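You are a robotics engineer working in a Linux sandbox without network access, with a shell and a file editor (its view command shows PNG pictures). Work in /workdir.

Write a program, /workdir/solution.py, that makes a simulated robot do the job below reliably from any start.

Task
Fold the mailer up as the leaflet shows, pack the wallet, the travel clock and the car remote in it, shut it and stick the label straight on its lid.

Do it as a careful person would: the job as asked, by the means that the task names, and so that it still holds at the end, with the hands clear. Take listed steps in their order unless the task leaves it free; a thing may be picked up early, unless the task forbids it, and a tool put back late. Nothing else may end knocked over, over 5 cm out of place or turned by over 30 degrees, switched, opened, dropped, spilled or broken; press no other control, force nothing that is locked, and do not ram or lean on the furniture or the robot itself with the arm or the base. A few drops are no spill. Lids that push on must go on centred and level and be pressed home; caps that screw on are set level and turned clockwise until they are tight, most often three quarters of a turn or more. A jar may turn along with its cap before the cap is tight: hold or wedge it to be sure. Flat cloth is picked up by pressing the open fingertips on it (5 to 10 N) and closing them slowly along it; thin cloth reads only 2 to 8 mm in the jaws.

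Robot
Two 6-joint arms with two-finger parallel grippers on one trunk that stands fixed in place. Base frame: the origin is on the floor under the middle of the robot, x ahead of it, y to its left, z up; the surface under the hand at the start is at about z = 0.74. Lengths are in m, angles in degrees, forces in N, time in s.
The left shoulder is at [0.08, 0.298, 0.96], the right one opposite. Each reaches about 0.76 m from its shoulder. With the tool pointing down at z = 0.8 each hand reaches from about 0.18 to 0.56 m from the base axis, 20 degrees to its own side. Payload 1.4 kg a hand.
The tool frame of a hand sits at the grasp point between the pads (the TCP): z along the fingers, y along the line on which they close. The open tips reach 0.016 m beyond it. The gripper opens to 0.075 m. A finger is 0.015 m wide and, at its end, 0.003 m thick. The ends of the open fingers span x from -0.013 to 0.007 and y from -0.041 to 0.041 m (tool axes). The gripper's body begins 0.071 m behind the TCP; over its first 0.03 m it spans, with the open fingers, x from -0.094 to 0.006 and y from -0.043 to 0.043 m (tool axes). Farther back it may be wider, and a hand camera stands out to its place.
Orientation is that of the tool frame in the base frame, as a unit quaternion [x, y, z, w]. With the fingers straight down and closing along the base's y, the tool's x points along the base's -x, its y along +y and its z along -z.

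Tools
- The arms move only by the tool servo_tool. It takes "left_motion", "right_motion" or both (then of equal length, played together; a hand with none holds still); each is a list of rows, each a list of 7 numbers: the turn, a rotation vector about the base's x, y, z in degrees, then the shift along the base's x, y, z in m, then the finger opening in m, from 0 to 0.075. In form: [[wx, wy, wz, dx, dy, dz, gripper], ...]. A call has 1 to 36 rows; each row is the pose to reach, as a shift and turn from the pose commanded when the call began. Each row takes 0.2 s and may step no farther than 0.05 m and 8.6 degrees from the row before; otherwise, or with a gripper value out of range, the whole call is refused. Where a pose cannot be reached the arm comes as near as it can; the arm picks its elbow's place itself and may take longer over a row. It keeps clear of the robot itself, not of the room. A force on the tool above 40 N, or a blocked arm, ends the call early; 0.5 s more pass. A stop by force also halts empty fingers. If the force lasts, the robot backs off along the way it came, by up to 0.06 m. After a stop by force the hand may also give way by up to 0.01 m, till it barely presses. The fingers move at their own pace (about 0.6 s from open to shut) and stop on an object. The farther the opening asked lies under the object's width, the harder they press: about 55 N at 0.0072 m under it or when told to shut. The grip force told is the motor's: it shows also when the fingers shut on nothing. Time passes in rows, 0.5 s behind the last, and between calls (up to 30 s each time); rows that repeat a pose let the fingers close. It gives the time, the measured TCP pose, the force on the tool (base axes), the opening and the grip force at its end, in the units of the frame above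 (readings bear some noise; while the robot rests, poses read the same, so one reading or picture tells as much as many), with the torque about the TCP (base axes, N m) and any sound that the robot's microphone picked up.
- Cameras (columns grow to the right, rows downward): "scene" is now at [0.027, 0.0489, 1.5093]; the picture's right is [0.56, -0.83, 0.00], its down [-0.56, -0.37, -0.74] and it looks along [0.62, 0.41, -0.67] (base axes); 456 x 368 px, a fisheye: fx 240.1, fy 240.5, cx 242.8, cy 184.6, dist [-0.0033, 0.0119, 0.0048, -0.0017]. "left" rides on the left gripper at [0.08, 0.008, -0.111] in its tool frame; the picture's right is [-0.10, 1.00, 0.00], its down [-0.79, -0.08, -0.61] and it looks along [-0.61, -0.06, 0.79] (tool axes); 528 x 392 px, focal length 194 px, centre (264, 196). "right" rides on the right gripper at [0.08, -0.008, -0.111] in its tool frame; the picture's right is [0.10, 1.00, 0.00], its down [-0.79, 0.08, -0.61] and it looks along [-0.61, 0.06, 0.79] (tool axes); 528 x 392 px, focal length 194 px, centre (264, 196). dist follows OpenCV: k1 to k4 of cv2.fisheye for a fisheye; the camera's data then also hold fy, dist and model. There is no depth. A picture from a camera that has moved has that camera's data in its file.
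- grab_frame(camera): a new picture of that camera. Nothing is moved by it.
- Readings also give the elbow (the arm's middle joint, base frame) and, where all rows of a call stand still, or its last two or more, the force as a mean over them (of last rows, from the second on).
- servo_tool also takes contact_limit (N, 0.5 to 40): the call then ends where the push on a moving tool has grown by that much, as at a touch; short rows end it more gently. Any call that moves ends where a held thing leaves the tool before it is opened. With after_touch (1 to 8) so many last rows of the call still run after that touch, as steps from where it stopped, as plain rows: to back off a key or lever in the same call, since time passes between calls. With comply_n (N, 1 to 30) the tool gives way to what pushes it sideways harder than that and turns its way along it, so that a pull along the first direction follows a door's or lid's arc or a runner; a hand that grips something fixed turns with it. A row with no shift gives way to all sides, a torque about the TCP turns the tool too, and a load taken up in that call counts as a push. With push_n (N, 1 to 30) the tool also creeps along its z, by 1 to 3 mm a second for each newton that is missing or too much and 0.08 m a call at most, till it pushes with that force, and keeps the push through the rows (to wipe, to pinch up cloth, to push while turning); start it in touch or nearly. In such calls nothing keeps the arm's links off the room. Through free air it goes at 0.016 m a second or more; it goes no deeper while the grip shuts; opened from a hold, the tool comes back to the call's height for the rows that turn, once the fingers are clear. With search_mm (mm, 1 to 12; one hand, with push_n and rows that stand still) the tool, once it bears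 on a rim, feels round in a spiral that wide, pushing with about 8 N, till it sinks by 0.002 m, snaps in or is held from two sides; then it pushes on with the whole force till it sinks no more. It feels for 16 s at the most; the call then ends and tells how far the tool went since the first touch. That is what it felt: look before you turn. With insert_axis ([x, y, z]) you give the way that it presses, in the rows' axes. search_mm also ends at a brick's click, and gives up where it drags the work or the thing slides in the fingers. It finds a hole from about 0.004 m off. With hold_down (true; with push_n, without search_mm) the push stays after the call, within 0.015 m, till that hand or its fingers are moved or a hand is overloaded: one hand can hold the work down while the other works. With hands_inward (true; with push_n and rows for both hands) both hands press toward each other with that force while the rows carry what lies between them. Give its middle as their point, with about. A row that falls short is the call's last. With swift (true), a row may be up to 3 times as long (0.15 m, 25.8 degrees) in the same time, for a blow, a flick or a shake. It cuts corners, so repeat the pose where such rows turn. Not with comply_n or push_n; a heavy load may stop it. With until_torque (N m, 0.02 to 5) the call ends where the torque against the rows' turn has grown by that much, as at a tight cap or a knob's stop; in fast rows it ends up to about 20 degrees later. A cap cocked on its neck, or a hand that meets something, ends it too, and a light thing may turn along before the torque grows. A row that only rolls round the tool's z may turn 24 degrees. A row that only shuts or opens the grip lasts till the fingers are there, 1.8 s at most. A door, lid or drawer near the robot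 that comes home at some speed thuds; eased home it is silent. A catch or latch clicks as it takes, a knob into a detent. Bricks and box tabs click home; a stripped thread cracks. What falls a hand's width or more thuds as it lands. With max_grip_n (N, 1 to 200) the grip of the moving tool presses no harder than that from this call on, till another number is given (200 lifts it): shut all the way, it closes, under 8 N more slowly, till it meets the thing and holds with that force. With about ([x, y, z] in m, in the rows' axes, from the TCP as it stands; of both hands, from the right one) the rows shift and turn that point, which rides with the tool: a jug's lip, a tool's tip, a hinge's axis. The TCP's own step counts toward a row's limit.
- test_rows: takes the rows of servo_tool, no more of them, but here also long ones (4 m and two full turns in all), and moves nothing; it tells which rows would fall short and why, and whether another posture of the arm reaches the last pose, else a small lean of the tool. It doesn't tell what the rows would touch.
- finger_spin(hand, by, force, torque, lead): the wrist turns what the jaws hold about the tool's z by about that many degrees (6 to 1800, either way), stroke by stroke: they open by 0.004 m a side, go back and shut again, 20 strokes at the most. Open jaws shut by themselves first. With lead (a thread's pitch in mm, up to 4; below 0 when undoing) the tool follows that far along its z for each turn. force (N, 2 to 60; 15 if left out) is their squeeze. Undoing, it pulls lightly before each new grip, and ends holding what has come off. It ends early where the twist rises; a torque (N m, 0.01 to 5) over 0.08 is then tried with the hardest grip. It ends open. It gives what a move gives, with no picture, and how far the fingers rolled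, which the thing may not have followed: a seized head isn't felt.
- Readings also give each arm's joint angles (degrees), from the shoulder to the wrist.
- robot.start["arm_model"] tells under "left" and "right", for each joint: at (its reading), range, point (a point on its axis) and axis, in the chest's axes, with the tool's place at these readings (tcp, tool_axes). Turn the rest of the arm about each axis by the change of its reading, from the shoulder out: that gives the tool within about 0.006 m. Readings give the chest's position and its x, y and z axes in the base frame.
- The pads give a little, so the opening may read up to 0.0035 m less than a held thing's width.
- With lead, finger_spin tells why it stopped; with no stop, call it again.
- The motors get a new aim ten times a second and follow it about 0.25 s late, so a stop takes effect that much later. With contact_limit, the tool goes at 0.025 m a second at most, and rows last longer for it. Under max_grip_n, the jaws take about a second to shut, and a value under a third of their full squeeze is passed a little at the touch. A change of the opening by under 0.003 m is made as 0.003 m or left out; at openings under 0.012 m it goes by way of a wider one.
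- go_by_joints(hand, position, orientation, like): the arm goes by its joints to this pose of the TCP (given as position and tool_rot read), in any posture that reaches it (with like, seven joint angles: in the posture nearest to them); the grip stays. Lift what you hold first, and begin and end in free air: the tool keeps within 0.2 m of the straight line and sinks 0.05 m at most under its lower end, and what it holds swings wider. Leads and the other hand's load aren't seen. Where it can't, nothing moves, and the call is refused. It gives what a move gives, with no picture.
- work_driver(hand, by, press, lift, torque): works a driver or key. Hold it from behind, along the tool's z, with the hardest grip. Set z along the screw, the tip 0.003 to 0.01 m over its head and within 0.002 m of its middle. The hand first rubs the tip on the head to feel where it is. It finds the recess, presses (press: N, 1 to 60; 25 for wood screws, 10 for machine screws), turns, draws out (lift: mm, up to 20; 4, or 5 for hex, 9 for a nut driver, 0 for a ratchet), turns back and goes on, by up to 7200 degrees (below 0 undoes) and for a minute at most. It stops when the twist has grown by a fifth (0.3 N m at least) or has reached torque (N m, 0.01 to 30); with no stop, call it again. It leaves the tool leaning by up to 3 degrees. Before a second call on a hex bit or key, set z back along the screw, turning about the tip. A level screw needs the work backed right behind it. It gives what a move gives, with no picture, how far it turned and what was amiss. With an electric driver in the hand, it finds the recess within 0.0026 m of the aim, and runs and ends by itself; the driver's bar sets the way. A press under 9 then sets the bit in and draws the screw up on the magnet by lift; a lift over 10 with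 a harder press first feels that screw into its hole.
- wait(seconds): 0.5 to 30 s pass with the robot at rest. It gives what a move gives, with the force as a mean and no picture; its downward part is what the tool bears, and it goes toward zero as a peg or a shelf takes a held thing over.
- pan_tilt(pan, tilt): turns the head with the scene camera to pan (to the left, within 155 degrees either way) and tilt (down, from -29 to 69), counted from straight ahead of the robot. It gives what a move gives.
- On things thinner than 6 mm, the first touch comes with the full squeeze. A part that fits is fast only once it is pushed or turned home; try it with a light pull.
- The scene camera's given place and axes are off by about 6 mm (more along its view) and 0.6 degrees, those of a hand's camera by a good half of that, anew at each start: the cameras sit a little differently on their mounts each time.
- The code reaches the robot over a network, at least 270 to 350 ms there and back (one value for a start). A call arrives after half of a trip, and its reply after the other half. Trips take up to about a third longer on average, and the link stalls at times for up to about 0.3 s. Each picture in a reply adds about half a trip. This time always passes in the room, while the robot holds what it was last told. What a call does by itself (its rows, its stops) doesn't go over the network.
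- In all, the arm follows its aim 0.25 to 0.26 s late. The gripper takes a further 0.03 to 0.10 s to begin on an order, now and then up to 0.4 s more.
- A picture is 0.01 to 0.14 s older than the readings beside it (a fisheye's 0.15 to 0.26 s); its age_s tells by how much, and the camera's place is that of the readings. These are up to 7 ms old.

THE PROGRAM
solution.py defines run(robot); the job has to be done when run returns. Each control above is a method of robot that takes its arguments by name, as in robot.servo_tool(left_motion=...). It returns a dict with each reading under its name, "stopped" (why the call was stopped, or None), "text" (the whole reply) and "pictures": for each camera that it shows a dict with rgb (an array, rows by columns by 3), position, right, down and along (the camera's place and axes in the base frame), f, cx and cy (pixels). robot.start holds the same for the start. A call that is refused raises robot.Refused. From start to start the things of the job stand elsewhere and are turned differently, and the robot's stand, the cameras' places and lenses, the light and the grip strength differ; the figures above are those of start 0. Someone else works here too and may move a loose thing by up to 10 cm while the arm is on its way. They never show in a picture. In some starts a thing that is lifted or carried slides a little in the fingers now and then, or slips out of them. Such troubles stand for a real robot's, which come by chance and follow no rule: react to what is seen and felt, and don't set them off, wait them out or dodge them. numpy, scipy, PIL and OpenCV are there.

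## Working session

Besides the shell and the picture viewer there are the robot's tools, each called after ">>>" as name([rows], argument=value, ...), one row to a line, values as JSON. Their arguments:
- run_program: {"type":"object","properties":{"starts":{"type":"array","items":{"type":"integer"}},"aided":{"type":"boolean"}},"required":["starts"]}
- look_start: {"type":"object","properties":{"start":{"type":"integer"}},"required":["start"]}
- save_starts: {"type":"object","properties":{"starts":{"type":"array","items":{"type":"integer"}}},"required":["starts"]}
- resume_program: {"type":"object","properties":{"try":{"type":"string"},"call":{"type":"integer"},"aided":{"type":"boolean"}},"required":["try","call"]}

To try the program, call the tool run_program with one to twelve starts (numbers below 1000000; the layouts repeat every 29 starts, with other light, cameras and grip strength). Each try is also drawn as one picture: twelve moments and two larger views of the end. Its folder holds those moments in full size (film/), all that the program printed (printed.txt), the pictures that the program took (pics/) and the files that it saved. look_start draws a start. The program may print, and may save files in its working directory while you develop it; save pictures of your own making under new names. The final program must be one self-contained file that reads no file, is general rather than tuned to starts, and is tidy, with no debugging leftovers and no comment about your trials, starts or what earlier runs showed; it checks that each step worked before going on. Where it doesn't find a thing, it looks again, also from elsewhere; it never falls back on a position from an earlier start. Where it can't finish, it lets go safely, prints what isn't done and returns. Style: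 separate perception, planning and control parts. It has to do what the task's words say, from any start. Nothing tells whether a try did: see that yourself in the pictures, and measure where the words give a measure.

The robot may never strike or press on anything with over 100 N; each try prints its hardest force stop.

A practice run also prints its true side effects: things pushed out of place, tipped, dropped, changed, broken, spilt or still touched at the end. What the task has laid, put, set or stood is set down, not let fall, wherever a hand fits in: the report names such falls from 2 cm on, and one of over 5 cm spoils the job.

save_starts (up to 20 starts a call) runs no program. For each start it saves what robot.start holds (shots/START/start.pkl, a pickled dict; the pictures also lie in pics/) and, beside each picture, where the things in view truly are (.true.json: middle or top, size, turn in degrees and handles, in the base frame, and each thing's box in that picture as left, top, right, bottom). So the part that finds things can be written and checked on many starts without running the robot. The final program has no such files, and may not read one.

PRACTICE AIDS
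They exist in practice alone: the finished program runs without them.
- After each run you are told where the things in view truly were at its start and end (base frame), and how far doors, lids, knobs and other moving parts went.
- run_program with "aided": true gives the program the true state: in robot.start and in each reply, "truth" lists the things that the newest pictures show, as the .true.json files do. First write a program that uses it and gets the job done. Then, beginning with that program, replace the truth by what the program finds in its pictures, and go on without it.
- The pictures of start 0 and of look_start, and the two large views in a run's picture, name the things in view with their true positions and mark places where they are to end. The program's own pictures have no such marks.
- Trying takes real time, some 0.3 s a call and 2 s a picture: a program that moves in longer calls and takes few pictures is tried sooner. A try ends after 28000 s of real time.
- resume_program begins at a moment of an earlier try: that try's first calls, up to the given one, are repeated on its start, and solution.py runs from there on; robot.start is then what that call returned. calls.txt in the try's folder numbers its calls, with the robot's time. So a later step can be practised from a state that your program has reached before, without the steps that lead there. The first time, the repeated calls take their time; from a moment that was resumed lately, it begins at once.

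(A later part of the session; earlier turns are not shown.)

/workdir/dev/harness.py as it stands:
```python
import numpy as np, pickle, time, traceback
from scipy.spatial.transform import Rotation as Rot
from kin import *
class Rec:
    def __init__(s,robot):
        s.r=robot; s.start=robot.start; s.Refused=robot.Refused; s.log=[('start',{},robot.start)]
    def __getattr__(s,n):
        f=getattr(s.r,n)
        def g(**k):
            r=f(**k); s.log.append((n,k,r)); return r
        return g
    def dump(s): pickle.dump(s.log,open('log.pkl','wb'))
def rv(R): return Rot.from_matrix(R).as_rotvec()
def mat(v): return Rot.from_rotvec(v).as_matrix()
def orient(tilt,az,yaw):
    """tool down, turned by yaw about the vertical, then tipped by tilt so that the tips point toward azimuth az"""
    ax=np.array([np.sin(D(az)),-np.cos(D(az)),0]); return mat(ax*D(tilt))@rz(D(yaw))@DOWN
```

```bash
cd /workdir; ls; ls dev; wc -l dev/*.py; cat dev/lib0.py dev/lib1.py
```

```text
dev
pics
runs
shots
solution.py
start0
v
__pycache__
clear.py
d1.py
d2.py
dry.py
flatfit.py
geo.py
harness.py
kin.py
lib0.py
lib1.py
lib2.py
lib3.py
lib4.py
lib5.py
opt.py
out.sh
p4.pkl
p4b.pkl
r.sh
res.sh
s066.py
s_left.py
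show.py
t1.py
t10.py
t11.py
t12.py
t13.py
t14.py
t15.py
t16.py
t17.py
t18.py
t19.py
t2.py
t20.py
t3.py
t4.py
t5.py
t6.py
t7.py
t8.py
t9.py
util.py
view.py
   38 dev/clear.py
    9 dev/d1.py
   14 dev/d2.py
    4 dev/dry.py
   38 dev/flatfit.py
   90 dev/geo.py
   17 dev/harness.py
   31 dev/kin.py
  129 dev/lib0.py
   31 dev/lib1.py
   36 dev/lib2.py
   50 dev/lib3.py
  192 dev/lib4.py
  122 dev/lib5.py
   40 dev/opt.py
    8 dev/s066.py
   22 dev/s_left.py
   12 dev/show.py
   27 dev/t1.py
   24 dev/t10.py
   16 dev/t11.py
   14 dev/t12.py
    7 dev/t13.py
   13 dev/t14.py
   12 dev/t15.py
   15 dev/t16.py
   16 dev/t17.py
   23 dev/t18.py
   25 dev/t19.py
   37 dev/t2.py
   16 dev/t20.py
   34 dev/t3.py
   13 dev/t4.py
   22 dev/t5.py
   17 dev/t6.py
   15 dev/t7.py
   12 dev/t8.py
    9 dev/t9.py
   34 dev/util.py
   21 dev/view.py
 1305 total
"""experiment library"""
import numpy as np, cv2, pickle, time, re
from scipy.optimize import least_squares
from scipy.spatial.transform import Rotation as Rot
from kin import *
from harness import Rec, orient, mat, rv
import flatfit as ff
from util import camR, project, ray, onplane
np.set_printoptions(suppress=True,linewidth=200,precision=3)
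CAM={h:(mat(D(v)),np.array([0.08,0.008*SIDE[h],-0.111])) for h,v in (('left',[-28.47,-31.35,91.76]),('right',[-30.6,-27.71,81.09]))}
K=np.array([194.55,263.5,195.5,0]); SAG=D([0,0.05,0.05,0.48,1.1,1.1]); TZ=0.74
def grav(h,a):
    p,R,P,A=chain(h,a)
    C=np.array([(P[1]+P[2])/2,(P[2]+P[3])/2,(P[3]+P[4])/2,P[4],P[4]+R@[0.005,0,0.08]]); m=np.array([1.47,0.98,0.47,0.4,0.7])*9.81
    out=np.zeros(6)
    for j in range(1,6):
        d=m[j-1:]@(C[j-1:]-P[j]); out[j]=-d[1]*A[j,0]+d[0]*A[j,1]
    return out
class Arm:
    def __init__(s,h): s.h=h; s.x=np.zeros(18); s.b0=np.array([0.06,0.3*SIDE[h],0.96]); s.cmd=None; s.g=0.075; s.goal=None
    def pose(s,a,x=None,tau=None):
        x=s.x if x is None else x
        p,T=fk(s.h,a+D(x[:6])+SAG*(grav(s.h,a) if tau is None else tau)); B=mat(D(x[12:15]))
        return B@(p-s.b0)+s.b0+x[15:18]/1000,B@T
    def cam(s,a,x=None,tau=None):
        x=s.x if x is None else x
        p,T=s.pose(a,x,tau); return T@mat(D(x[6:9]))@CAM[s.h][0],p+T@(CAM[s.h][1]+x[9:12]/1000)
    def solve(s,p,R,F=None):
        if F is not None:
            a,m=s.solve(p,R); t,T,P,A=chain(s.h,a); t=t+T@[0,0,0.016]
            return a+(np.cross(t-P,F)*A).sum(1)/STIFF,m
        B=mat(D(s.x[12:15])); a,m=ik(s.h,B.T@(np.asarray(p)-s.b0-s.x[15:18]/1000)+s.b0,B.T@R)
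        a=a-D(s.x[:6]); return a-SAG*grav(s.h,a),m
STIFF=np.array([80,80,80,16,11.5,11.])
PRIOR=np.r_[0.7,1,1,1.5,1.5,3,[.25]*3,[3.5]*3,[.5]*3,[5]*3]
class Bot:
    def __init__(s,robot):
        s.r=Rec(robot); s.last=robot.start; s.arm={h:Arm(h) for h in SIDE}; s.box=np.zeros(3)
    def save(s,name):
        pickle.dump((s.arm,s.box,len(s.r.log)-1+getattr(s,'n0',0),{k:v for k,v in s.__dict__.items() if k.startswith('k_')}),open(name+'.pkl','wb')); print('CHECKPOINT',name,len(s.r.log)-1+getattr(s,'n0',0))
    def load(s,path): s.arm,s.box,s.n0,ex=pickle.load(open(path,'rb')); s.__dict__.update(ex)
    def q(s,h):
        a=ik(h,np.array(s.last[h+'_position']),Rot.from_quat(s.last[h+'_tool_rot']).as_matrix())[0]
        return 0.5*(a+joints(h,s.last[h+'_joint angles']))
    def anchor(s,h,p,R):
        s.last=s.r.go_by_joints(hand=h,position=list(map(float,p)),orientation=Rot.from_matrix(R).as_quat().tolist()); s.arm[h].cmd=ik(h,np.array(p),R)[0]; s.arm[h].goal=(np.array(p,float),R)
    def play(s,paths,hold=1,**kw):
        """paths: hand -> list of (joint angles, grip)"""
        n=max(len(v) for v in paths.values())+hold
        paths={h:list(v)+[v[-1]]*(n-len(v)) for h,v in paths.items()}
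        i=0
        while i<n:
            args={}
            for h,v in paths.items():
                p0,R0=fk(h,s.arm[h].cmd); rows=[]
                for a,g in v[i:i+36]:
                    p,R=fk(h,a); rows.append([*map(float,np.degrees(rv(R@R0.T))),*map(float,p-p0),float(g)])
                args[h+'_motion']=rows; s.arm[h].cmd,s.arm[h].g=v[i:i+36][-1]
            s.last=s.r.servo_tool(**args,**kw)
            if s.last['stopped']:
                if 'held thing' not in s.last['stopped']: raise RuntimeError(s.last['stopped'])
                print('STOP',s.last['stopped'][:60]); back={}; i+=int(re.search(r'row (\d+)',s.last['stopped'])[1])
                for h,A in s.arm.items():
                    if h in paths: A.cmd,A.g=paths[h][i-1]
                    a=ik(h,np.array(s.last[h+'_position']),Rot.from_quat(s.last[h+'_tool_rot']).as_matrix())[0]; back[h]=[(a+(A.cmd-a)*k/5,A.g) for k in range(1,6)]; A.cmd=a
                Bot.play(s,back)
            else: i+=36
            for k in s.last:
                if not k.startswith(('left_','right_','chest','head pan','stopped','text','time_s','truth','pictures','stops so')) and 'joints allow' not in k: print('NOTE',k,s.last[k])
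                if 'out of reach' in k: raise RuntimeError(k)
        return s.last
    def jpath(s,h,p,R,g=None,v=0.04):
        A=s.arm[h]; a0=A.cmd; a1,m=A.solve(p,R); g=A.g if g is None else g
        if m<0: print('UNREACHABLE',h,p,np.degrees(a1))
        for n in range(1,100):
            Q=[a0+(a1-a0)*i/n for i in range(n+1)]; P=[fk(h,a) for a in Q]
            if all(np.linalg.norm(P[i][0]-P[i+1][0])<v and np.linalg.norm(rv(P[i][1]@P[i+1][1].T))<D(8) for i in range(n)): break
        A.goal=(np.array(p,float),R); return [(a,g) for a in Q[1:]]
    def lpath(s,h,way,v=0.01,w=6,g=None):
        A=s.arm[h]; out=[]; g=A.g if g is None else g
        for wp in way:
            p,R=wp[:2]; g=wp[2] if len(wp)>2 and wp[2] is not None else g; F0=getattr(A,'F',np.zeros(3)); F=np.array(wp[3],float) if len(wp)>3 else np.zeros(3); A.F=F
            p0,R0=A.goal; p=np.array(p,float); d=rv(R@R0.T); n=max(1,int(np.ceil(max(np.linalg.norm(p-p0)/v,np.linalg.norm(d)/D(w),np.linalg.norm(F-F0)/2.5))))
            for i in range(1,n+1):
                a,m=A.solve(p0+(p-p0)*i/n,mat(d*i/n)@R0,F0+(F-F0)*i/n); out.append((a,g))
                if m<0: print('UNREACHABLE',h,p,np.degrees(a))
            A.goal=(p,R)
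        return out
    def go(s,h,p,R,g=None): return s.play({h:s.jpath(h,p,R,g)},2)
    def line(s,h,way,v=0.01,g=None,hold=2,**kw): return s.play({h:s.lpath(h,way,v,g=g)},hold,**kw)
    def pic(s,c):
        p=s.r.grab_frame(camera=c)['pictures'][c]
        if c in SIDE: p['q']=s.q(c); p['pose']=s.arm[c].cam(p['q'])
        p['tools']={h:s.arm[h].pose(s.q(h))+(s.last[h+'_width'],) for h in SIDE}; p['box']=s.box.copy()
        return p
    def calibrate(s,box):
        s.box=np.array(box,float); P,N=ff.samples(); obs=[]; rng=np.random.default_rng(0)
        M=rz(box[2]); c=np.array([box[0],box[1],TZ]); mid=c+M@[0,0.05,0]
        for h in SIDE:
            sd=SIDE[h]; s.go(h,[0.33,0.15*sd,0.97],DOWN)
            for tilt,az,yaw,z in [(0,0,0,.95),(35,-90,-30,.9),(35,0,0,.97),(20,-45,-120,.92),(30,60,-90,.9),(10,180,-45,.88),(40,-120,-70,.95),(25,-45,45,.95)]:
                R=orient(tilt,az*sd,yaw*sd); v=R@[-0.2,0,0.98]; p=mid+v*(z-TZ)/v[2]-R@[0.05,0,0]; p[2]=z
                if s.arm[h].solve(p,R)[1]<0.05: print('skip',h,tilt,az,yaw); continue
                s.go(h,p,R); pc=s.pic(h); Rc,o=pc['pose']
                Rc,o,good,q,n,r=ff.fitpose(pc['rgb'],M.T@Rc,M.T@(o-c),K,P,N)
                if good.sum()>120 and r.std()<0.5: obs.append((h,pc['q'],Rc,o,grav(h,pc['q'])))
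                else: print('bad fit',good.sum(),r.std())
            s.go(h,[0.33,0.15*sd,0.97],DOWN); s.go(h,[0.25,0.45*sd,1.0],orient(0,0,30*sd))
        def res(x):
            M=rz(box[2]+x[38]/1000); c=np.array([box[0]+x[36]/1000,box[1]+x[37]/1000,TZ]); out=[]
            for h,a,Rc,o,tau in obs:
                R2,o2=s.arm[h].cam(a,x[:18] if h=='left' else x[18:36],tau)
                out+=list((o2-M@o-c)*1000/0.45)+list(np.degrees(rv(R2@(M@Rc).T))/0.07)
            return np.r_[out,x[:18]/PRIOR,x[18:36]/PRIOR,x[36:]/np.array(s.boxprior)]
        x=least_squares(res,np.zeros(39)).x; print('cal',len(obs),res(x)[:-39].std(),x[36:]); print(x[:18]); print(x[18:36])
        s.arm['left'].x=x[:18]; s.arm['right'].x=x[18:36]; s.box=s.box+x[36:]/1000
        for h in SIDE: s.arm[h].goal=s.arm[h].pose(s.arm[h].cmd)
    boxprior=[0.5,0.5,3]
    def W(s,p): return rz(s.box[2])@(np.array(p,float)/1000)+[s.box[0],s.box[1],TZ]
    def B(s,p): return rz(s.box[2]).T@(p-np.array([s.box[0],s.box[1],TZ]))*1000
    def tip(s,h,pb,tilt,az,yaw,pt=(0,0,0.016)):
        """tool pose with tool point pt at the box-frame point pb (mm); az, yaw in the frame in which the box stands at -90"""
        R=rz(s.box[2]+np.pi/2)@orient(tilt,az,yaw); return s.W(pb)-R@np.array(pt),R
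    def where(s,h,pt=(0,0,0.016)):
        p,R=s.arm[h].pose(s.q(h)); return s.B(p+R@np.array(pt)).round(1)
    def rep(s,h,tag=''):
        A=s.arm[h]; print(tag,h[0],'cmd',s.B(A.goal[0]+A.goal[1]@[0,0,0.016]).round(1),'is',s.where(h),'dq',np.degrees(s.q(h)-A.cmd).round(2),'F',(rz(s.box[2]).T@s.last.get(h+'_mean force',s.last[h+'_contact_force'])).round(1),'w',s.last[h+'_width'])
    def truth(s):
        print('  truth',' '.join(''.join(w[0] for w in t['name'].split()[1:])+'=%.0f'%t['now'] for t in s.last.get('truth',[]) if abs(t.get('now',0))>0.6),[(t['centre'],t['yaw'],t['tilt']) for t in s.last.get('truth',[]) if t['name']=='mailer'])
"""experiment library, with friction feed-forward"""
from lib0 import *
import lib0
LAG=D([0.15,0.28,0.24,0.17,0.22,0.2])
class Bot(lib0.Bot):
    verbose=False
    def play(s,paths,hold=1,**kw):
        out={}
        for h,v in paths.items():
            A=s.arm[h]; des=getattr(A,'des',A.cmd); sg=getattr(A,'sg',np.zeros(6)); o=[]
            for it in v:
                a,g=it[:2]; a0=it[2] if len(it)>2 else a
                sg=np.clip(sg+(a0-des)/D(0.08),-1,1); des=a0; o.append((a+sg*LAG,g))
            A.des,A.sg=des,sg; out[h]=o
        return super().play(out,hold,**kw)
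    def lpath(s,h,way,v=0.01,w=6,g=None):
        A=s.arm[h]; out=[]; g=A.g if g is None else g
        for wp in way:
            p,R=wp[:2]; g=wp[2] if len(wp)>2 and wp[2] is not None else g; F0=getattr(A,'F',np.zeros(3)); F=np.array(wp[3],float) if len(wp)>3 else np.zeros(3); A.F=F
            p0,R0=A.goal; p=np.array(p,float); d=rv(R@R0.T); n=max(1,int(np.ceil(max(np.linalg.norm(p-p0)/v,np.linalg.norm(d)/D(w),np.linalg.norm(F-F0)/2.5)-1e-6)))
            for i in range(1,n+1):
                pi,Ri=p0+(p-p0)*i/n,mat(d*i/n)@R0
                a,m=A.solve(pi,Ri,F0+(F-F0)*i/n); out.append((a,g,A.solve(pi,Ri)[0]))
                if m<0: raise RuntimeError('UNREACHABLE %s %s %s'%(h,p,np.degrees(a).round()))
            A.goal=(p,R)
        return out
    def Fb(s,f): return rz(s.box[2])@np.array(f,float)
    def rep(s,h,tag=''):
        A=s.arm[h]; print(tag,h[0],'cmd',s.B(A.goal[0]+A.goal[1]@[0,0,0.016]).round(1),'is',s.where(h),'F',(rz(s.box[2]).T@s.last.get(h+'_mean force',s.last[h+'_contact_force'])).round(1),'w',s.last[h+'_width'],s.last.get('sound',''))
    def ang(s):
        return {''.join(w[0] for w in t['name'].split()[1:]):t['now'] for t in s.last.get('truth',[]) if 'now' in t}
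```

```bash
cd /workdir; cat dev/lib2.py dev/lib3.py
```

```text
"""experiment library: box-frame waypoints"""
from lib1 import *
import lib1, lib0
def solve(s,p,R,F=None,pt=(0,0,0.016)):
    B=mat(D(s.x[12:15])); a,m=ik(s.h,B.T@(np.asarray(p)-s.b0-s.x[15:18]/1000)+s.b0,B.T@R)
    a=a-D(s.x[:6]); a=a-SAG*grav(s.h,a)
    if F is not None:
        t,T,P,A=chain(s.h,a); tau=(np.cross(t+T@np.array(getattr(s,'pt',pt))-P,F)*A).sum(1); a=a+tau*(1/STIFF+SAG)
    return a,m
lib0.Arm.solve=solve
def cs(a): return np.cos(D(a)),np.sin(D(a))
class Bot(lib1.Bot):
    def T(s,p,tilt,az,yaw,g=0,F=(0,0,0),side=0,px=0,s_=0):
        """waypoint: fingertip (side 0: between the fingers, +-1: that finger's inner corner) at box point p"""
        pt=(px/1000,side*g/2000,0.016-s_/1000); return s.tip(None,p,tilt,az,yaw,pt)+(g/1000,s.Fb(F),pt)
    def lpath(s,h,way,v=0.01,w=6,g=None):
        A=s.arm[h]; out=[]
        for wp in way:
            if len(wp)>4: A.pt=wp[4]
            out+=super().lpath(h,[wp],v,w,g)
        return out
    def goto(s,**k):
        s.play({{'l':'left','r':'right'}[h]:s.jpath({'l':'left','r':'right'}[h],*w[:3]) for h,w in k.items()},1)
    def move(s,v=0.01,hold=2,**k):
        s.play({{'l':'left','r':'right'}[h]:s.lpath({'l':'left','r':'right'}[h],w,v) for h,w in k.items()},hold)
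    def st(s,tag='',hands='lr'):
        o=[]
        for h in SIDE:
            if h[0] in hands: o+=[h[0],s.where(h,getattr(s.arm[h],'pt',(0,0,0.016))).round().astype(int),(rz(s.box[2]).T@s.last.get(h+'_mean force',s.last[h+'_contact_force'])).round().astype(int)]
        m=[(s.B(np.array(t['centre'])).round().astype(int),round(t['yaw']-np.degrees(s.box[2])),t['tilt']) for t in s.last.get('truth',[]) if t['name']=='mailer']
        print(tag,*o,' '.join('%s=%.0f'%kv for kv in sorted(s.ang().items()) if abs(kv[1])>0.6),*(m[0] if m else ()),*[str(v) for k,v in s.last.items() if 'sound' in k or 'heard' in k])
    def look(s,*c):
        for k in c or ('scene',): s.pic({'l':'left','r':'right'}.get(k,k))
    def retrue(s):
        for t in s.last.get('truth',[]):
            if t['name']=='mailer': s.box=np.array([*t['centre'][:2],D(t['yaw'])])
from lib2 import *
import lib2, lib0, geo
from geo import ori, frames, on, fmt
DRY=[None]
class Bot(lib2.Bot):
    exp=None; skip=()
    def __init__(s,robot):
        if robot is not None: return super().__init__(robot)
        s.r=type('R',(),{'dump':lambda s:0,'log':[]})(); s.worst={}
    def load(s,path):
        super().load(path)
        if DRY[0] is not None:
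            old=s.box.copy(); s.box=np.array([*DRY[0][:2],D(DRY[0][2])]); M=rz(s.box[2]-old[2]); sh=lambda p: M@(p-[*old[:2],0])+[*s.box[:2],0]
            for h,A in s.arm.items():
                if A.goal[0][2]<0.97 and abs(A.goal[0][1])<0.3: A.goal=(sh(A.goal[0]),M@A.goal[1]); A.des=A.cmd=A.solve(*A.goal)[0]
    def P(s,p,R,g=0,F=(0,0,0),side=0,d=0,px=0):
        pt=np.array((px/1000,side*g/2000,0.016-d/1000)); R=rz(s.box[2]+np.pi/2)@R
        return s.W(p)-R@pt,R,g/1000,s.Fb(F),pt
    def tr(s,name='mailer'):
        for t in s.last.get('truth',[]):
            if t['name']==name: return t
    def play(s,paths,hold=1,**kw):
        if DRY[0] is None: return super().play(paths,hold,**kw)
        S=geo.Scene([*s.box[:2],np.degrees(s.box[2])]); n=max(map(len,paths.values()))
        def put(k,v): s.worst[k]=min(s.worst.get(k,(1e9,)),v)
        for i in sorted({*range(0,n,3),n-1}):
            A={}
            for h,v in paths.items(): it=v[min(i,len(v)-1)]; s.arm[h].cmd,s.arm[h].g=it[:2]; s.arm[h].des=it[2] if len(it)>2 else it[0]
            for h in SIDE:
                a=s.arm[h].cmd; A[h]=dict(h=h,a=a,parts=geo.armparts(h,a,s.arm[h].g))
                if h not in paths: continue
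                lim=np.minimum(a-LO,HI-a); put(h[0]+'m',(np.degrees(lim.min()),'J%d'%(lim.argmin()+1))); put(h[0]+'p',geo.plat(A[h]))
                d=np.linalg.norm(fk(h,a)[0]-fk(h,s.arm[h].des)[0])*1000; put(h[0]+'o',(140-d,'offset'))
                if a[2]<D(30): put(h[0]+'e',(np.degrees(a[2])-14,'far'))
            put('aa',geo.pair(A['left']['parts'],A['right']['parts']))
            if s.exp is not None:
                F=s.exp(i/max(1,n-1)) if callable(s.exp) else s.exp; F=F if 'base' in F else frames(F)
                for h in SIDE:
                    p,R=s.arm[h].pose(getattr(s.arm[h],'des',s.arm[h].cmd)); a=ik(h,p,R)[0]
                    put(h[0]+'b',S.vsbox(dict(h=h,a=a,parts=geo.armparts(h,a,s.arm[h].g),tip=p+R@[0,0,0.016]),F,s.skip,28))
    def st(s,tag='',hands='lr'):
        if DRY[0] is None: return super().st(tag,hands)
        o=[k+'='+fmt(v) for k,v in s.worst.items() if v[0]<{'a':20,'m':6,'e':8,'p':10,'b':8,'o':10}[k[1]]]; s.worst={}
        if o: print('  ',tag,*o)
    def look(s,*c):
        if DRY[0] is None: super().look(*c)
    def save(s,n):
        if DRY[0] is None: super().save(n)
    def retrue(s):
        if DRY[0] is None: super().retrue()
```

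```bash
cd /workdir; cat dev/lib4.py
```

```text
from lib3 import *
import lib3
I=lambda a,x,y: float(np.interp(a,x,y))
class Side:
    """waypoints written for the right hand working, mirrored for s=-1; w = worker, h = holder"""
    def __init__(z,b,s): z.b=b; z.s=s; z.n={'w':'r' if s>0 else 'l','h':'l' if s>0 else 'r'}
    def P(z,p,fwd,lean,yaw,g=0,F=(0,0,0),side=0,px=0,d=0,head=0):
        s=z.s; return z.b.P([s*p[0],p[1],p[2]],ori(fwd,s*lean,s*yaw,s*head),g,(s*F[0],F[1],F[2]),s*side,d,px)
    def move(z,v=0.01,hold=2,**k): z.b.move(v,hold,**{z.n[a]:w for a,w in k.items()})
    def goto(z,**k): z.b.goto(**{z.n[a]:w for a,w in k.items()})
    def H(z,x,y,h,F=(0,0,0),fw=0,ln=-30,yaw=-90): return z.P([x,y,h],fw,ln,yaw,0,F,px=5)
def wait(b,t):
    if DRY[0] is None: b.last=b.r.wait(seconds=t)
def rotx(a): return rx(D(a))
def Q(S,p,R,g=0,F=(0,0,0),side=0,d=16,px=0):
    """waypoint with the tool's axes R given in the box frame for the right hand; mirrored for the left"""
    s=S.s; b=S.b; M=np.diag([s,1,1.]); R=M@R@np.diag([1,s,1.])
    return b.P(M@np.array(p,float),rz(-np.pi/2)@R,g,M@np.array(F,float),s*side,d,px)
def bo(*a): return rz(np.pi/2)@ori(*a)
def prise(S,N=8,top=100):
    E=lambda x,z,n=0,d=0: S.P([x,-22,z],10,10,0,25,(-n,0,-d),-1,5)
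    H=lambda z,F=(0,0,0): S.H(142,10,z,F,10,-35,0)
    S.goto(w=E(256,60)); S.goto(h=H(50))
    def A(a,r=70.2,k=1):
        c,s=cs(a); n=k*I(a,[30,70],[N,4]); f=k*min(1.7,a*0.16)
        return S.P([176+r*c,-22,0.5+r*s],10,I(a,[0,100],[10,20]),0,25,(-n*c-f*s,0,f*c-n*s),-1,5)
    S.move(h=[H(3),H(3,[2,0,-14])],w=[E(256,10),E(256,1),E(256,1,0,1.5)],hold=0)
    S.move(0.003,w=[E(249,0,2,1.5),E(246,0,4,3)],hold=0)
    S.move(h=[H(3,[N-4,0,-10-N])],w=[E(246,0,N,3)])
    S.move(0.004,w=[A(a) for a in range(4,41,4)]); S.b.st('p40','')
    S.move(0.006,h=[H(3,[2,0,-14])],w=[A(a) for a in range(45,top+1,5)]); S.b.st('peak','')
    S.move(w=[A(top,k=0),A(top,95,0)]); S.b.st('rest','')
    S.move(h=[H(3),H(60)],w=[S.P([240,-22,110],10,10,0,25)])
def grip(S,a=90,fw=0,g=0,r=48,y=0,tilt=0,fz=0,lift=0,off=0,dy=0):
    """hand on the inner wall that stands at a; the base tilted about its front (tilt>0) or back (tilt<0) hinge"""
    c,s=cs(a); p=np.array([175+r*c+off*s,y,2+r*s-off*c]); R=ry(D(90-a))@bo(fw,0,0)
    h=np.array([0,-49 if tilt>0 else 49,1.5]); T=rotx(tilt)
    return Q(S,T@(p-h)+h+[0,dy,lift],T@R,g,(0,0,-fz))
def _ang(s):
    T={''.join(w[0] for w in t['name'].split()[1:]):t for t in s.last.get('truth',[]) if 'now' in t}; o={k:t['now'] for k,t in T.items()}
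    for k,t in T.items():
        if k[1:] in('fe','be') and k[1]+'w' not in o:
            a=rz(s.box[2]).T@t['axis']; a=a*(1 if k[0]=='l' else -1)*(1 if k[1]=='b' else -1); o[k[1]+'w']=np.degrees(np.arctan2(a[2],a[1]*(1 if k[1]=='b' else -1)))
    return {k:v for k,v in o.items() if abs(v)>1.5}
Bot.ang=_ang
def axes(u,n):
    """tool axes: z along u, y as near n as can be"""
    z=np.array(u,float); z/=np.linalg.norm(z); y=n-z*(z@n); y/=np.linalg.norm(y); return np.stack([np.cross(y,z),y,z],1)
def sweep(b,key,a0,a1,**k): b.exp=lambda t: {**k,key:a0+(a1-a0)*t}
def front(S,a,f=1,x=-50,off=0):
    c,s=cs(a); F=f*I(a,[40,80,145],[0.5,3,3.5])
    if a<90: p=[x,-49-72*c-1.5*s-3-off,1.5+72*s-15]; F=(0,F,0)
    else: p=[x,-49-57*c-4.5*s,1.5+57*s-3*c]; F=(0,F*s,F*c)
    return Q(S,p,bo(18,15,90),0,F,d=0)
def back(S,a,f=1,x=62,r=192,g=50,off=0):
    c,s=cs(a); n=np.array([0,-s,c]); u=bo(I(a,[35,90,145],[25,0,10]),I(a,[35,90,145],[55,55,35]),0)[:,2]
    F=f*I(a,[35,80,145],[0.3,1.2,1.3]); gap=1.5+off+(83-x)*max(0,-u@n)/abs(u[0])
    return Q(S,np.array([x,49+r*c,1.5+r*s])-gap*n,axes(u,n),g,F*n,side=-1,d=0)
def ear(S,k,a,w,f=1,r=38,v=33,off=0):
    """k: 'f' or 'b'; w: the wall's angle at rest"""
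    c,s=cs(a); F=f*I(a,[0,15,150],[0,1.8,2.8]); ang={k+'w':w+F*c*v*0.18,'r'+k+'e':a}; Re,te=frames(ang)['r'+k+'e']; n=Re[:,2]
    if k=='f': R=bo(I(a,[0,60,150],[28,32,25]),I(a,[0,60,150],[30,30,52]),I(a,[0,60,150],[-45,-45,-25]))
    else: x=[0,20,40,60,85]; R=bo(I(a,x,[-18,-18,-15,30,48]),I(a,x,[60,58,50,42,30]),I(a,x,[45,45,25,-15,-30]))
    gap=abs(n@R[:,0])*6.5+abs(n@R[:,1])*3+off
    return Q(S,Re@[95+r,(49+v)*(1 if k=='b' else -1),-gap]+te,R,0,F*n,d=0)
def side(S,ow,iw,g=0,n=0,fw=25,r=48):
    """pinch on the inner wall with the outer wall raised by ow"""
    c,s=cs(ow); c2,s2=cs(ow+iw); p=[98+77*c+r*c2,0,2+77*s+r*s2]
    return Q(S,p,ry(D(90-ow-iw))@bo(fw,0,0),g,(-n*c,0,-n*s))
def fork(S,x,z,g=75,F=(0,0,0),fw=27,y=2,ln=0): return Q(S,[x,y,z],bo(fw,ln,0),g,F,side=1,d=0)
def palm(S,x,z,g,f=0,fw=44,y=-32): return Q(S,[x,y,z],bo(fw,0,0),g,(0,0,-f),d=76,px=8)
def setgrip(b,h,n):
    if DRY[0] is None: A=b.arm[h]; b.play({h:[(A.cmd,A.g,A.des)]},0,max_grip_n=n)
def heard(b,n0): return DRY[0] is None and any('click' in str(r.get('heard','')) for _,_,r in b.r.log[n0:])
def roll(S):
    b=S.b; h={'r':'right','l':'left'}[S.n['w']]; w=S.n['w']
    def K(x,z,ln,g=75,F=(0,0,0),y=5): return Q(S,[x,y,z],ry(D(ln))@bo(36,0,0),g,F,side=1,d=0)
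    def V(ow,th,L,F=2):
        u=np.array(cs(ow)); n=np.array([-u[1],u[0]]); t=I(th,[105,170],[12,55]); A=[98,1.5]+72*u+6*np.array(cs(ow+t))
        P=A+48*np.array(cs(ow+th))+2*np.array(cs(ow+th-90)); O=[98,1.5]+L*u-1.5*n; d=O-P
        return K(*P,np.degrees(np.arctan2(-d[1],d[0])),np.hypot(*d),(F*n[0],0,F*n[1]),I(th,[105,170],[5,10]))
    S.move(0.02,w=[K(215,150,50),K(200,85,50)]); b.st('near',w)
    S.move(0.006,w=[K(x,z,50,F=F) for x,z,F in [(134,97,(-1,0,0)),(112,83,(-1,0,-1))]]); b.st('over',w)
    S.move(0.006,w=[V(45,105,66,1)],hold=3); b.st('caught',w); b.look(S.n['h'])
    S.move(0.005,w=[V(a,I(a,[45,65],[105,98]),I(a,[45,70],[66,55])) for a in range(50,91,5)]); b.st('up',w)
    S.move(0.004,w=[V(90,t,I(t,[100,165],[55,29]),1) for t in range(105,166,5)],hold=3); b.st('165',w)
    S.move(w=[palm(S,95,88,16)],hold=5); b.st('16',w)
    setgrip(b,h,8); S.move(w=[palm(S,95,82,0)],hold=8); b.st('shut',w); n0=len(b.r.log)
    for z,f in((76,3),(75,14),(75,22),(75,30)):
        S.move(0.003,w=[palm(S,95,z,0,f)],hold=3); b.st('z%d f%d'%(z,f),w)
        if heard(b,n0): break
    else:
        S.move(w=[palm(S,95,75,16,30)],hold=6); b.st('open',w)
    S.move(w=[palm(S,95,80,25)],hold=4); setgrip(b,h,200); S.move(w=[palm(S,95,160,25)]); b.st('rest',w)
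def _tips():
    s=np.arange(0,50,1.5); x0=np.interp(s,[0,56],[-7,-52]); x1=np.interp(s,[0,76],[6,10]); t=np.interp(s,[0,20,40,55],[3,7,12,18])
    return np.concatenate([np.stack([x,k*t,-s],1) for x in (x0,x1,(x0+x1)/2) for k in (1,-1)])
TIPS=_tips()
def push(S,k,ang,uv,R,F=0,off=0,inward=0):
    """shut fingertips behind the flat point uv of panel k, just touching it"""
    Re,te=frames(ang)[k]; L=TIPS@R.T@Re; n,c=geo.EDG[k]; ins=((L[:,:2]+uv)@n.T-c).max(1)<0; ins[0]=True
    return Q(S,Re@[*uv,-L[ins,2].max()-off]+te,R,0,F*Re[:,2]-inward*Re[:,0],d=0)
def ear(S,k,a,w,f=1,r=37,v=38,off=0,give=0.18):
    c,s=cs(a); F=f*I(a,[0,15,150],[0,1.8,2.8]); ang={k+'w':w+F*c*v*give,'r'+k+'e':a}
    if k=='f': R=bo(I(a,[0,60,150],[28,32,25]),I(a,[0,60,150],[30,30,52]),I(a,[0,60,150],[-45,-45,-25]))
    else: R=bo(50,I(a,[0,20,110,150],[30,24,26,12]),I(a,[0,20,60,110,150],[-38,-30,-30,-15,0]))
    return push(S,'r'+k+'e',ang,np.array([95+r,(49+v)*(1 if k=='b' else -1)]),R,F,off,f*I(a,[0,10,30,50],[0,1.5,1.5,0]) if k=='b' else 0)
def fpin(S,g,f=0,up=0,a=90,x=38):
    c,s=cs(a); r=32+up; return Q(S,[x+up*0.5,-49-r*c,1.5+r*s],rotx(90-a)@bo(0,28,90),g,(0,0,-f),d=0)
def holdfront(S,a=81,f=16):
    S.goto(w=fpin(S,30,up=110,a=a)); S.move(w=[fpin(S,30,a=a)]); S.move(w=[fpin(S,0,a=a)],hold=4); S.move(w=[fpin(S,0,4),fpin(S,0,f)])
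def dropfront(S):
    S.move(w=[fpin(S,0)]); S.move(w=[fpin(S,30)],hold=3); S.move(0.02,w=[fpin(S,30,up=110)])
def ears(S,st,bw):
    b=S.b; w=S.n['w']; b.exp=st; b.skip=('fw',w+'be',w+'fe')
    E=lambda k,a,*p,**kw: ear(S,k,a,bw if k=='b' else 90,*p,give=0.18*(k=='b' and bw<85),**kw)
    S.goto(w=S.P([200,60,110],50,30,-38)); S.move(0.02,w=[E('b',0,0,off=14,r=60,v=50),E('b',0,0,off=4)]); b.st('at be',w); b.exp=None
    S.move(0.005,w=[E('b',a) for a in range(5,146,5)]); b.st('be',w)
    wait(b,3); S.move(w=[E('b',a,0) for a in range(140,69,-10)]+[E('b',70,0,v=100,off=10)]); b.st('rest',w)
    S.goto(w=E('f',0,v=100,off=15)); S.move(w=[E('f',0,off=12)])
    S.move(0.005,w=[E('f',a) for a in range(5,150,5)]); b.st('fe',w)
    wait(b,3); S.move(w=[E('f',a,0) for a in range(140,69,-10)]+[E('f',70,0,v=100,off=10)]); b.st('rest',w)
    st.update({w+'fe':88,w+'be':88})
def repush(S,a0=55):
    S.goto(w=S.P([200,60,200],20,40,90,50)); S.goto(w=back(S,a0,0,x=120,off=10)); S.move(w=[back(S,a0,0,off=10)])
    S.move(0.015,w=[back(S,a) for a in range(a0+5,101,5)]); S.b.st('bw',S.n['w']); S.move(0.015,w=[back(S,a,0) for a in range(95,79,-5)]+[back(S,80,0,off=20),back(S,80,0,x=170,off=20)]); S.b.st('rest',S.n['w'])
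def hoist(S):
    b=S.b; w=S.n['w']
    S.goto(w=S.P([230,20,170],10,40,30,30)); S.goto(w=side(S,0,50,30,r=110)); S.move(w=[side(S,0,50,30)]); S.move(w=[side(S,0,50)],hold=4); b.st('pinch',w); b.exp=None
    S.move(w=[side(S,0,a) for a in range(55,91,5)])
    S.move(w=[side(S,a,90,n=0) for a in range(5,26,5)]); b.st('ow25',w)
    S.move(w=[side(S,a,min(90,115-a),n=3) for a in range(30,71,5)]); b.st('ow',w)
    S.move(w=[side(S,a,50) for a in range(65,34,-5)]); S.move(w=[side(S,35,50,30)],hold=4); S.move(w=[side(S,35,50,30,r=110)]); b.st('rest',w)
def back(S,a,f=1,x=62,r=192,g=50,off=0):
    c,s=cs(a); n=np.array([0,-s,c]); u=bo(I(a,[35,90,145],[25,0,10]),I(a,[35,90,145],[55,55,35]),0)[:,2]
    F=f*I(a,[35,80,145],[0.3,1.2,1.3]); gap=1.5+off+(83-x)*max(0,-u@n)/abs(u[0]); c2,s2=cs(min(a,135))
    return Q(S,np.array([x,49+r*c,1.5+r*s])-gap*n,axes(u,np.array([0,-s2,c2])),g,F*n,side=-1,d=0)
def back(S,a,f=1,x=62,r=192,g=50,off=0):
    c,s=cs(a); n=np.array([0,-s,c]); u=bo(I(a,[35,90,130,155],[25,0,5,-8]),I(a,[35,90,145],[55,55,35]),0)[:,2]
    F=f*I(a,[35,80,145],[0.3,1.2,1.3]); gap=1.5+off+(83-x)*max(0,-u@n)/abs(u[0]); c2,s2=cs(min(a,135))
    return Q(S,np.array([x,49+r*c,1.5+r*s])-gap*n,axes(u,np.array([0,-s2,c2])),g,F*n,side=-1,d=0)
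def ears(S,st,bw,fw):
    b=S.b; w=S.n['w']; b.exp=st; b.skip=('fw',w+'be',w+'fe',S.n['h']+'iw'); W={'b':bw,'f':fw}
    E=lambda k,a,*p,**kw: ear(S,k,a,W[k],*p,give=0.18*(W[k]<85),**kw)
    S.goto(w=S.P([200,60,110],50,30,-38)); S.move(0.02,w=[E('b',0,0,off=14,r=60,v=50),E('b',0,0,off=4)]); b.st('at be',''); b.exp=None
    S.move(0.005,w=[E('b',a) for a in range(5,146,5)]+[E('b',a,0) for a in range(140,69,-10)]+[E('b',70,0,v=100,off=10)]); b.st('be','')
    S.goto(w=E('f',0,v=100,off=15)); S.move(w=[E('f',0,off=12)])
    S.move(0.005,w=[E('f',a) for a in range(5,146,5)]+[E('f',a,0) for a in range(140,69,-10)]+[E('f',70,0,v=100,off=10)]); b.st('fe','')
    st.update({w+'fe':88,w+'be':88})
def roll(S,stop=False):
    b=S.b; h={'r':'right','l':'left'}[S.n['w']]; w=S.n['w']
    def K(x,z,ln,g=75,F=(0,0,0),y=5): return Q(S,[x,y,z],ry(D(ln))@bo(36,0,0),g,F,side=1,d=0)
    def V(ow,th,L,F=2):
        u=np.array(cs(ow)); n=np.array([-u[1],u[0]]); t=I(th,[105,170],[12,55]); A=[98,1.5]+72*u+6*np.array(cs(ow+t))
        P=A+48*np.array(cs(ow+th))+2*np.array(cs(ow+th-90)); O=[98,1.5]+L*u-1.5*n; d=O-P
        return K(*P,np.degrees(np.arctan2(-d[1],d[0])),np.hypot(*d),(F*n[0],0,F*n[1]),I(th,[105,170],[5,10]))
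    S.move(0.02,w=[K(200,150,30,20),K(197,90,30,20)]); b.st('near','')
    S.move(0.006,w=[K(170,94,40,45),K(134,97,50,F=(-1,0,0)),K(112,83,50,F=(-1,0,-1))]); b.st('over','')
    S.move(0.006,w=[V(45,105,66,1)],hold=3); b.st('caught','')
    S.move(0.005,w=[V(a,I(a,[45,65],[105,98]),I(a,[45,70],[66,55])) for a in range(50,91,5)]); b.st('up','')
    S.move(0.004,w=[V(90,t,I(t,[100,165],[55,29]),1) for t in range(105,166,5)],hold=3); b.st('165','')
    S.move(w=[palm(S,95,88,16)],hold=3); b.st('16','')
    if not stop: latch(S)
def latch(S):
    b=S.b; w=S.n['w']; n0=len(b.r.log)
    S.move(0.004,w=[palm(S,95,76,13,3),palm(S,95,75,13,20)],hold=1); b.st('p20',w)
    for k in range(2):
        S.move(w=[palm(S,95,75,0,20)],hold=3); b.st('shut',w)
        S.move(w=[palm(S,95,75,16,20)],hold=3); b.st('open',w)
        if heard(b,n0): break
        S.move(w=[palm(S,95,75,16,27)],hold=2); b.st('p30',w)
        if heard(b,n0): break
def ears(S,st,bw,fw):
    b=S.b; w=S.n['w']; b.exp=st; b.skip=('fw',w+'be',w+'fe',S.n['h']+'iw'); W={'b':bw,'f':fw}
    E=lambda k,a,*p,**kw: ear(S,k,a,W[k],*p,give=0.18*(W[k]<85),**kw)
    S.goto(w=S.P([200,60,110],50,30,-38)); S.move(0.02,w=[E('b',0,0,off=14,r=60,v=50),E('b',0,0,off=4)]); b.exp=None
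    S.move(0.005,w=[E('b',a) for a in range(5,151,5)]); b.st('peak',''); S.move(w=[E('b',a,0) for a in range(140,69,-10)]+[E('b',70,0,v=100,off=10)],hold=0); b.st('be','')
    S.goto(w=E('f',0,v=100,off=15)); S.move(w=[E('f',0,off=12)],hold=0)
    S.move(0.005,w=[E('f',a) for a in range(5,146,5)]); b.st('peak',''); S.move(w=[E('f',a,0) for a in range(140,69,-10)]+[E('f',70,0,v=100,off=10)],hold=0); b.st('fe','')
    st.update({w+'fe':88,w+'be':88})
def hoist(S,fw=25):
    b=S.b; w=S.n['w']; Z=lambda *a,**k: side(S,*a,fw=fw,**k)
    S.goto(w=S.P([230,20,170],10,40,30,30)); S.goto(w=Z(0,50,30,r=110)); S.move(w=[Z(0,50,30)],hold=0); S.move(w=[Z(0,50)],hold=4); b.exp=None
    S.move(w=[Z(0,a) for a in range(55,81,5)]+[Z(a,80) for a in range(5,21,5)]+[Z(a,100-a,n=3) for a in range(25,71,5)]); b.st('ow',w)
    S.move(w=[Z(a,I(a,[35,65],[50,35])) for a in range(65,34,-5)],hold=0); S.move(w=[Z(35,50,30)],hold=3); S.move(0.02,w=[Z(35,50,30,r=110)],hold=0); b.st('rest','')
def tab(b,k):
    A=b.ang() if DRY[0] is None else {}
    if all(k+n in A for n in('ow','wt','iw')):
        a=np.cumsum([A[k+n] for n in('ow','wt','iw')]); P=np.array([98,1.5])+sum(l*np.array(cs(t)) for l,t in zip((72,6,73),a)); h={'r':'right','l':'left'}[k]
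        print('    tab',P.round(2),'w',b.last[h+'_width'],b.last[h+'_gripper_force'],'z',b.where(h,b.arm[h].pt)[2])
def palm(S,x,z,g,f=0,lam=0,fx=0,fw=44,y=-32): return Q(S,[x,y,z],ry(D(-lam))@bo(fw,0,0),g,(-fx,0,-f),d=76,px=8)
def clamp(S,g,lam=0,f=0,z=34,fw=36,y=0,x=95): return Q(S,[x,y,z],ry(D(-lam))@bo(fw,0,0),g,(0,0,-f),d=12)
```

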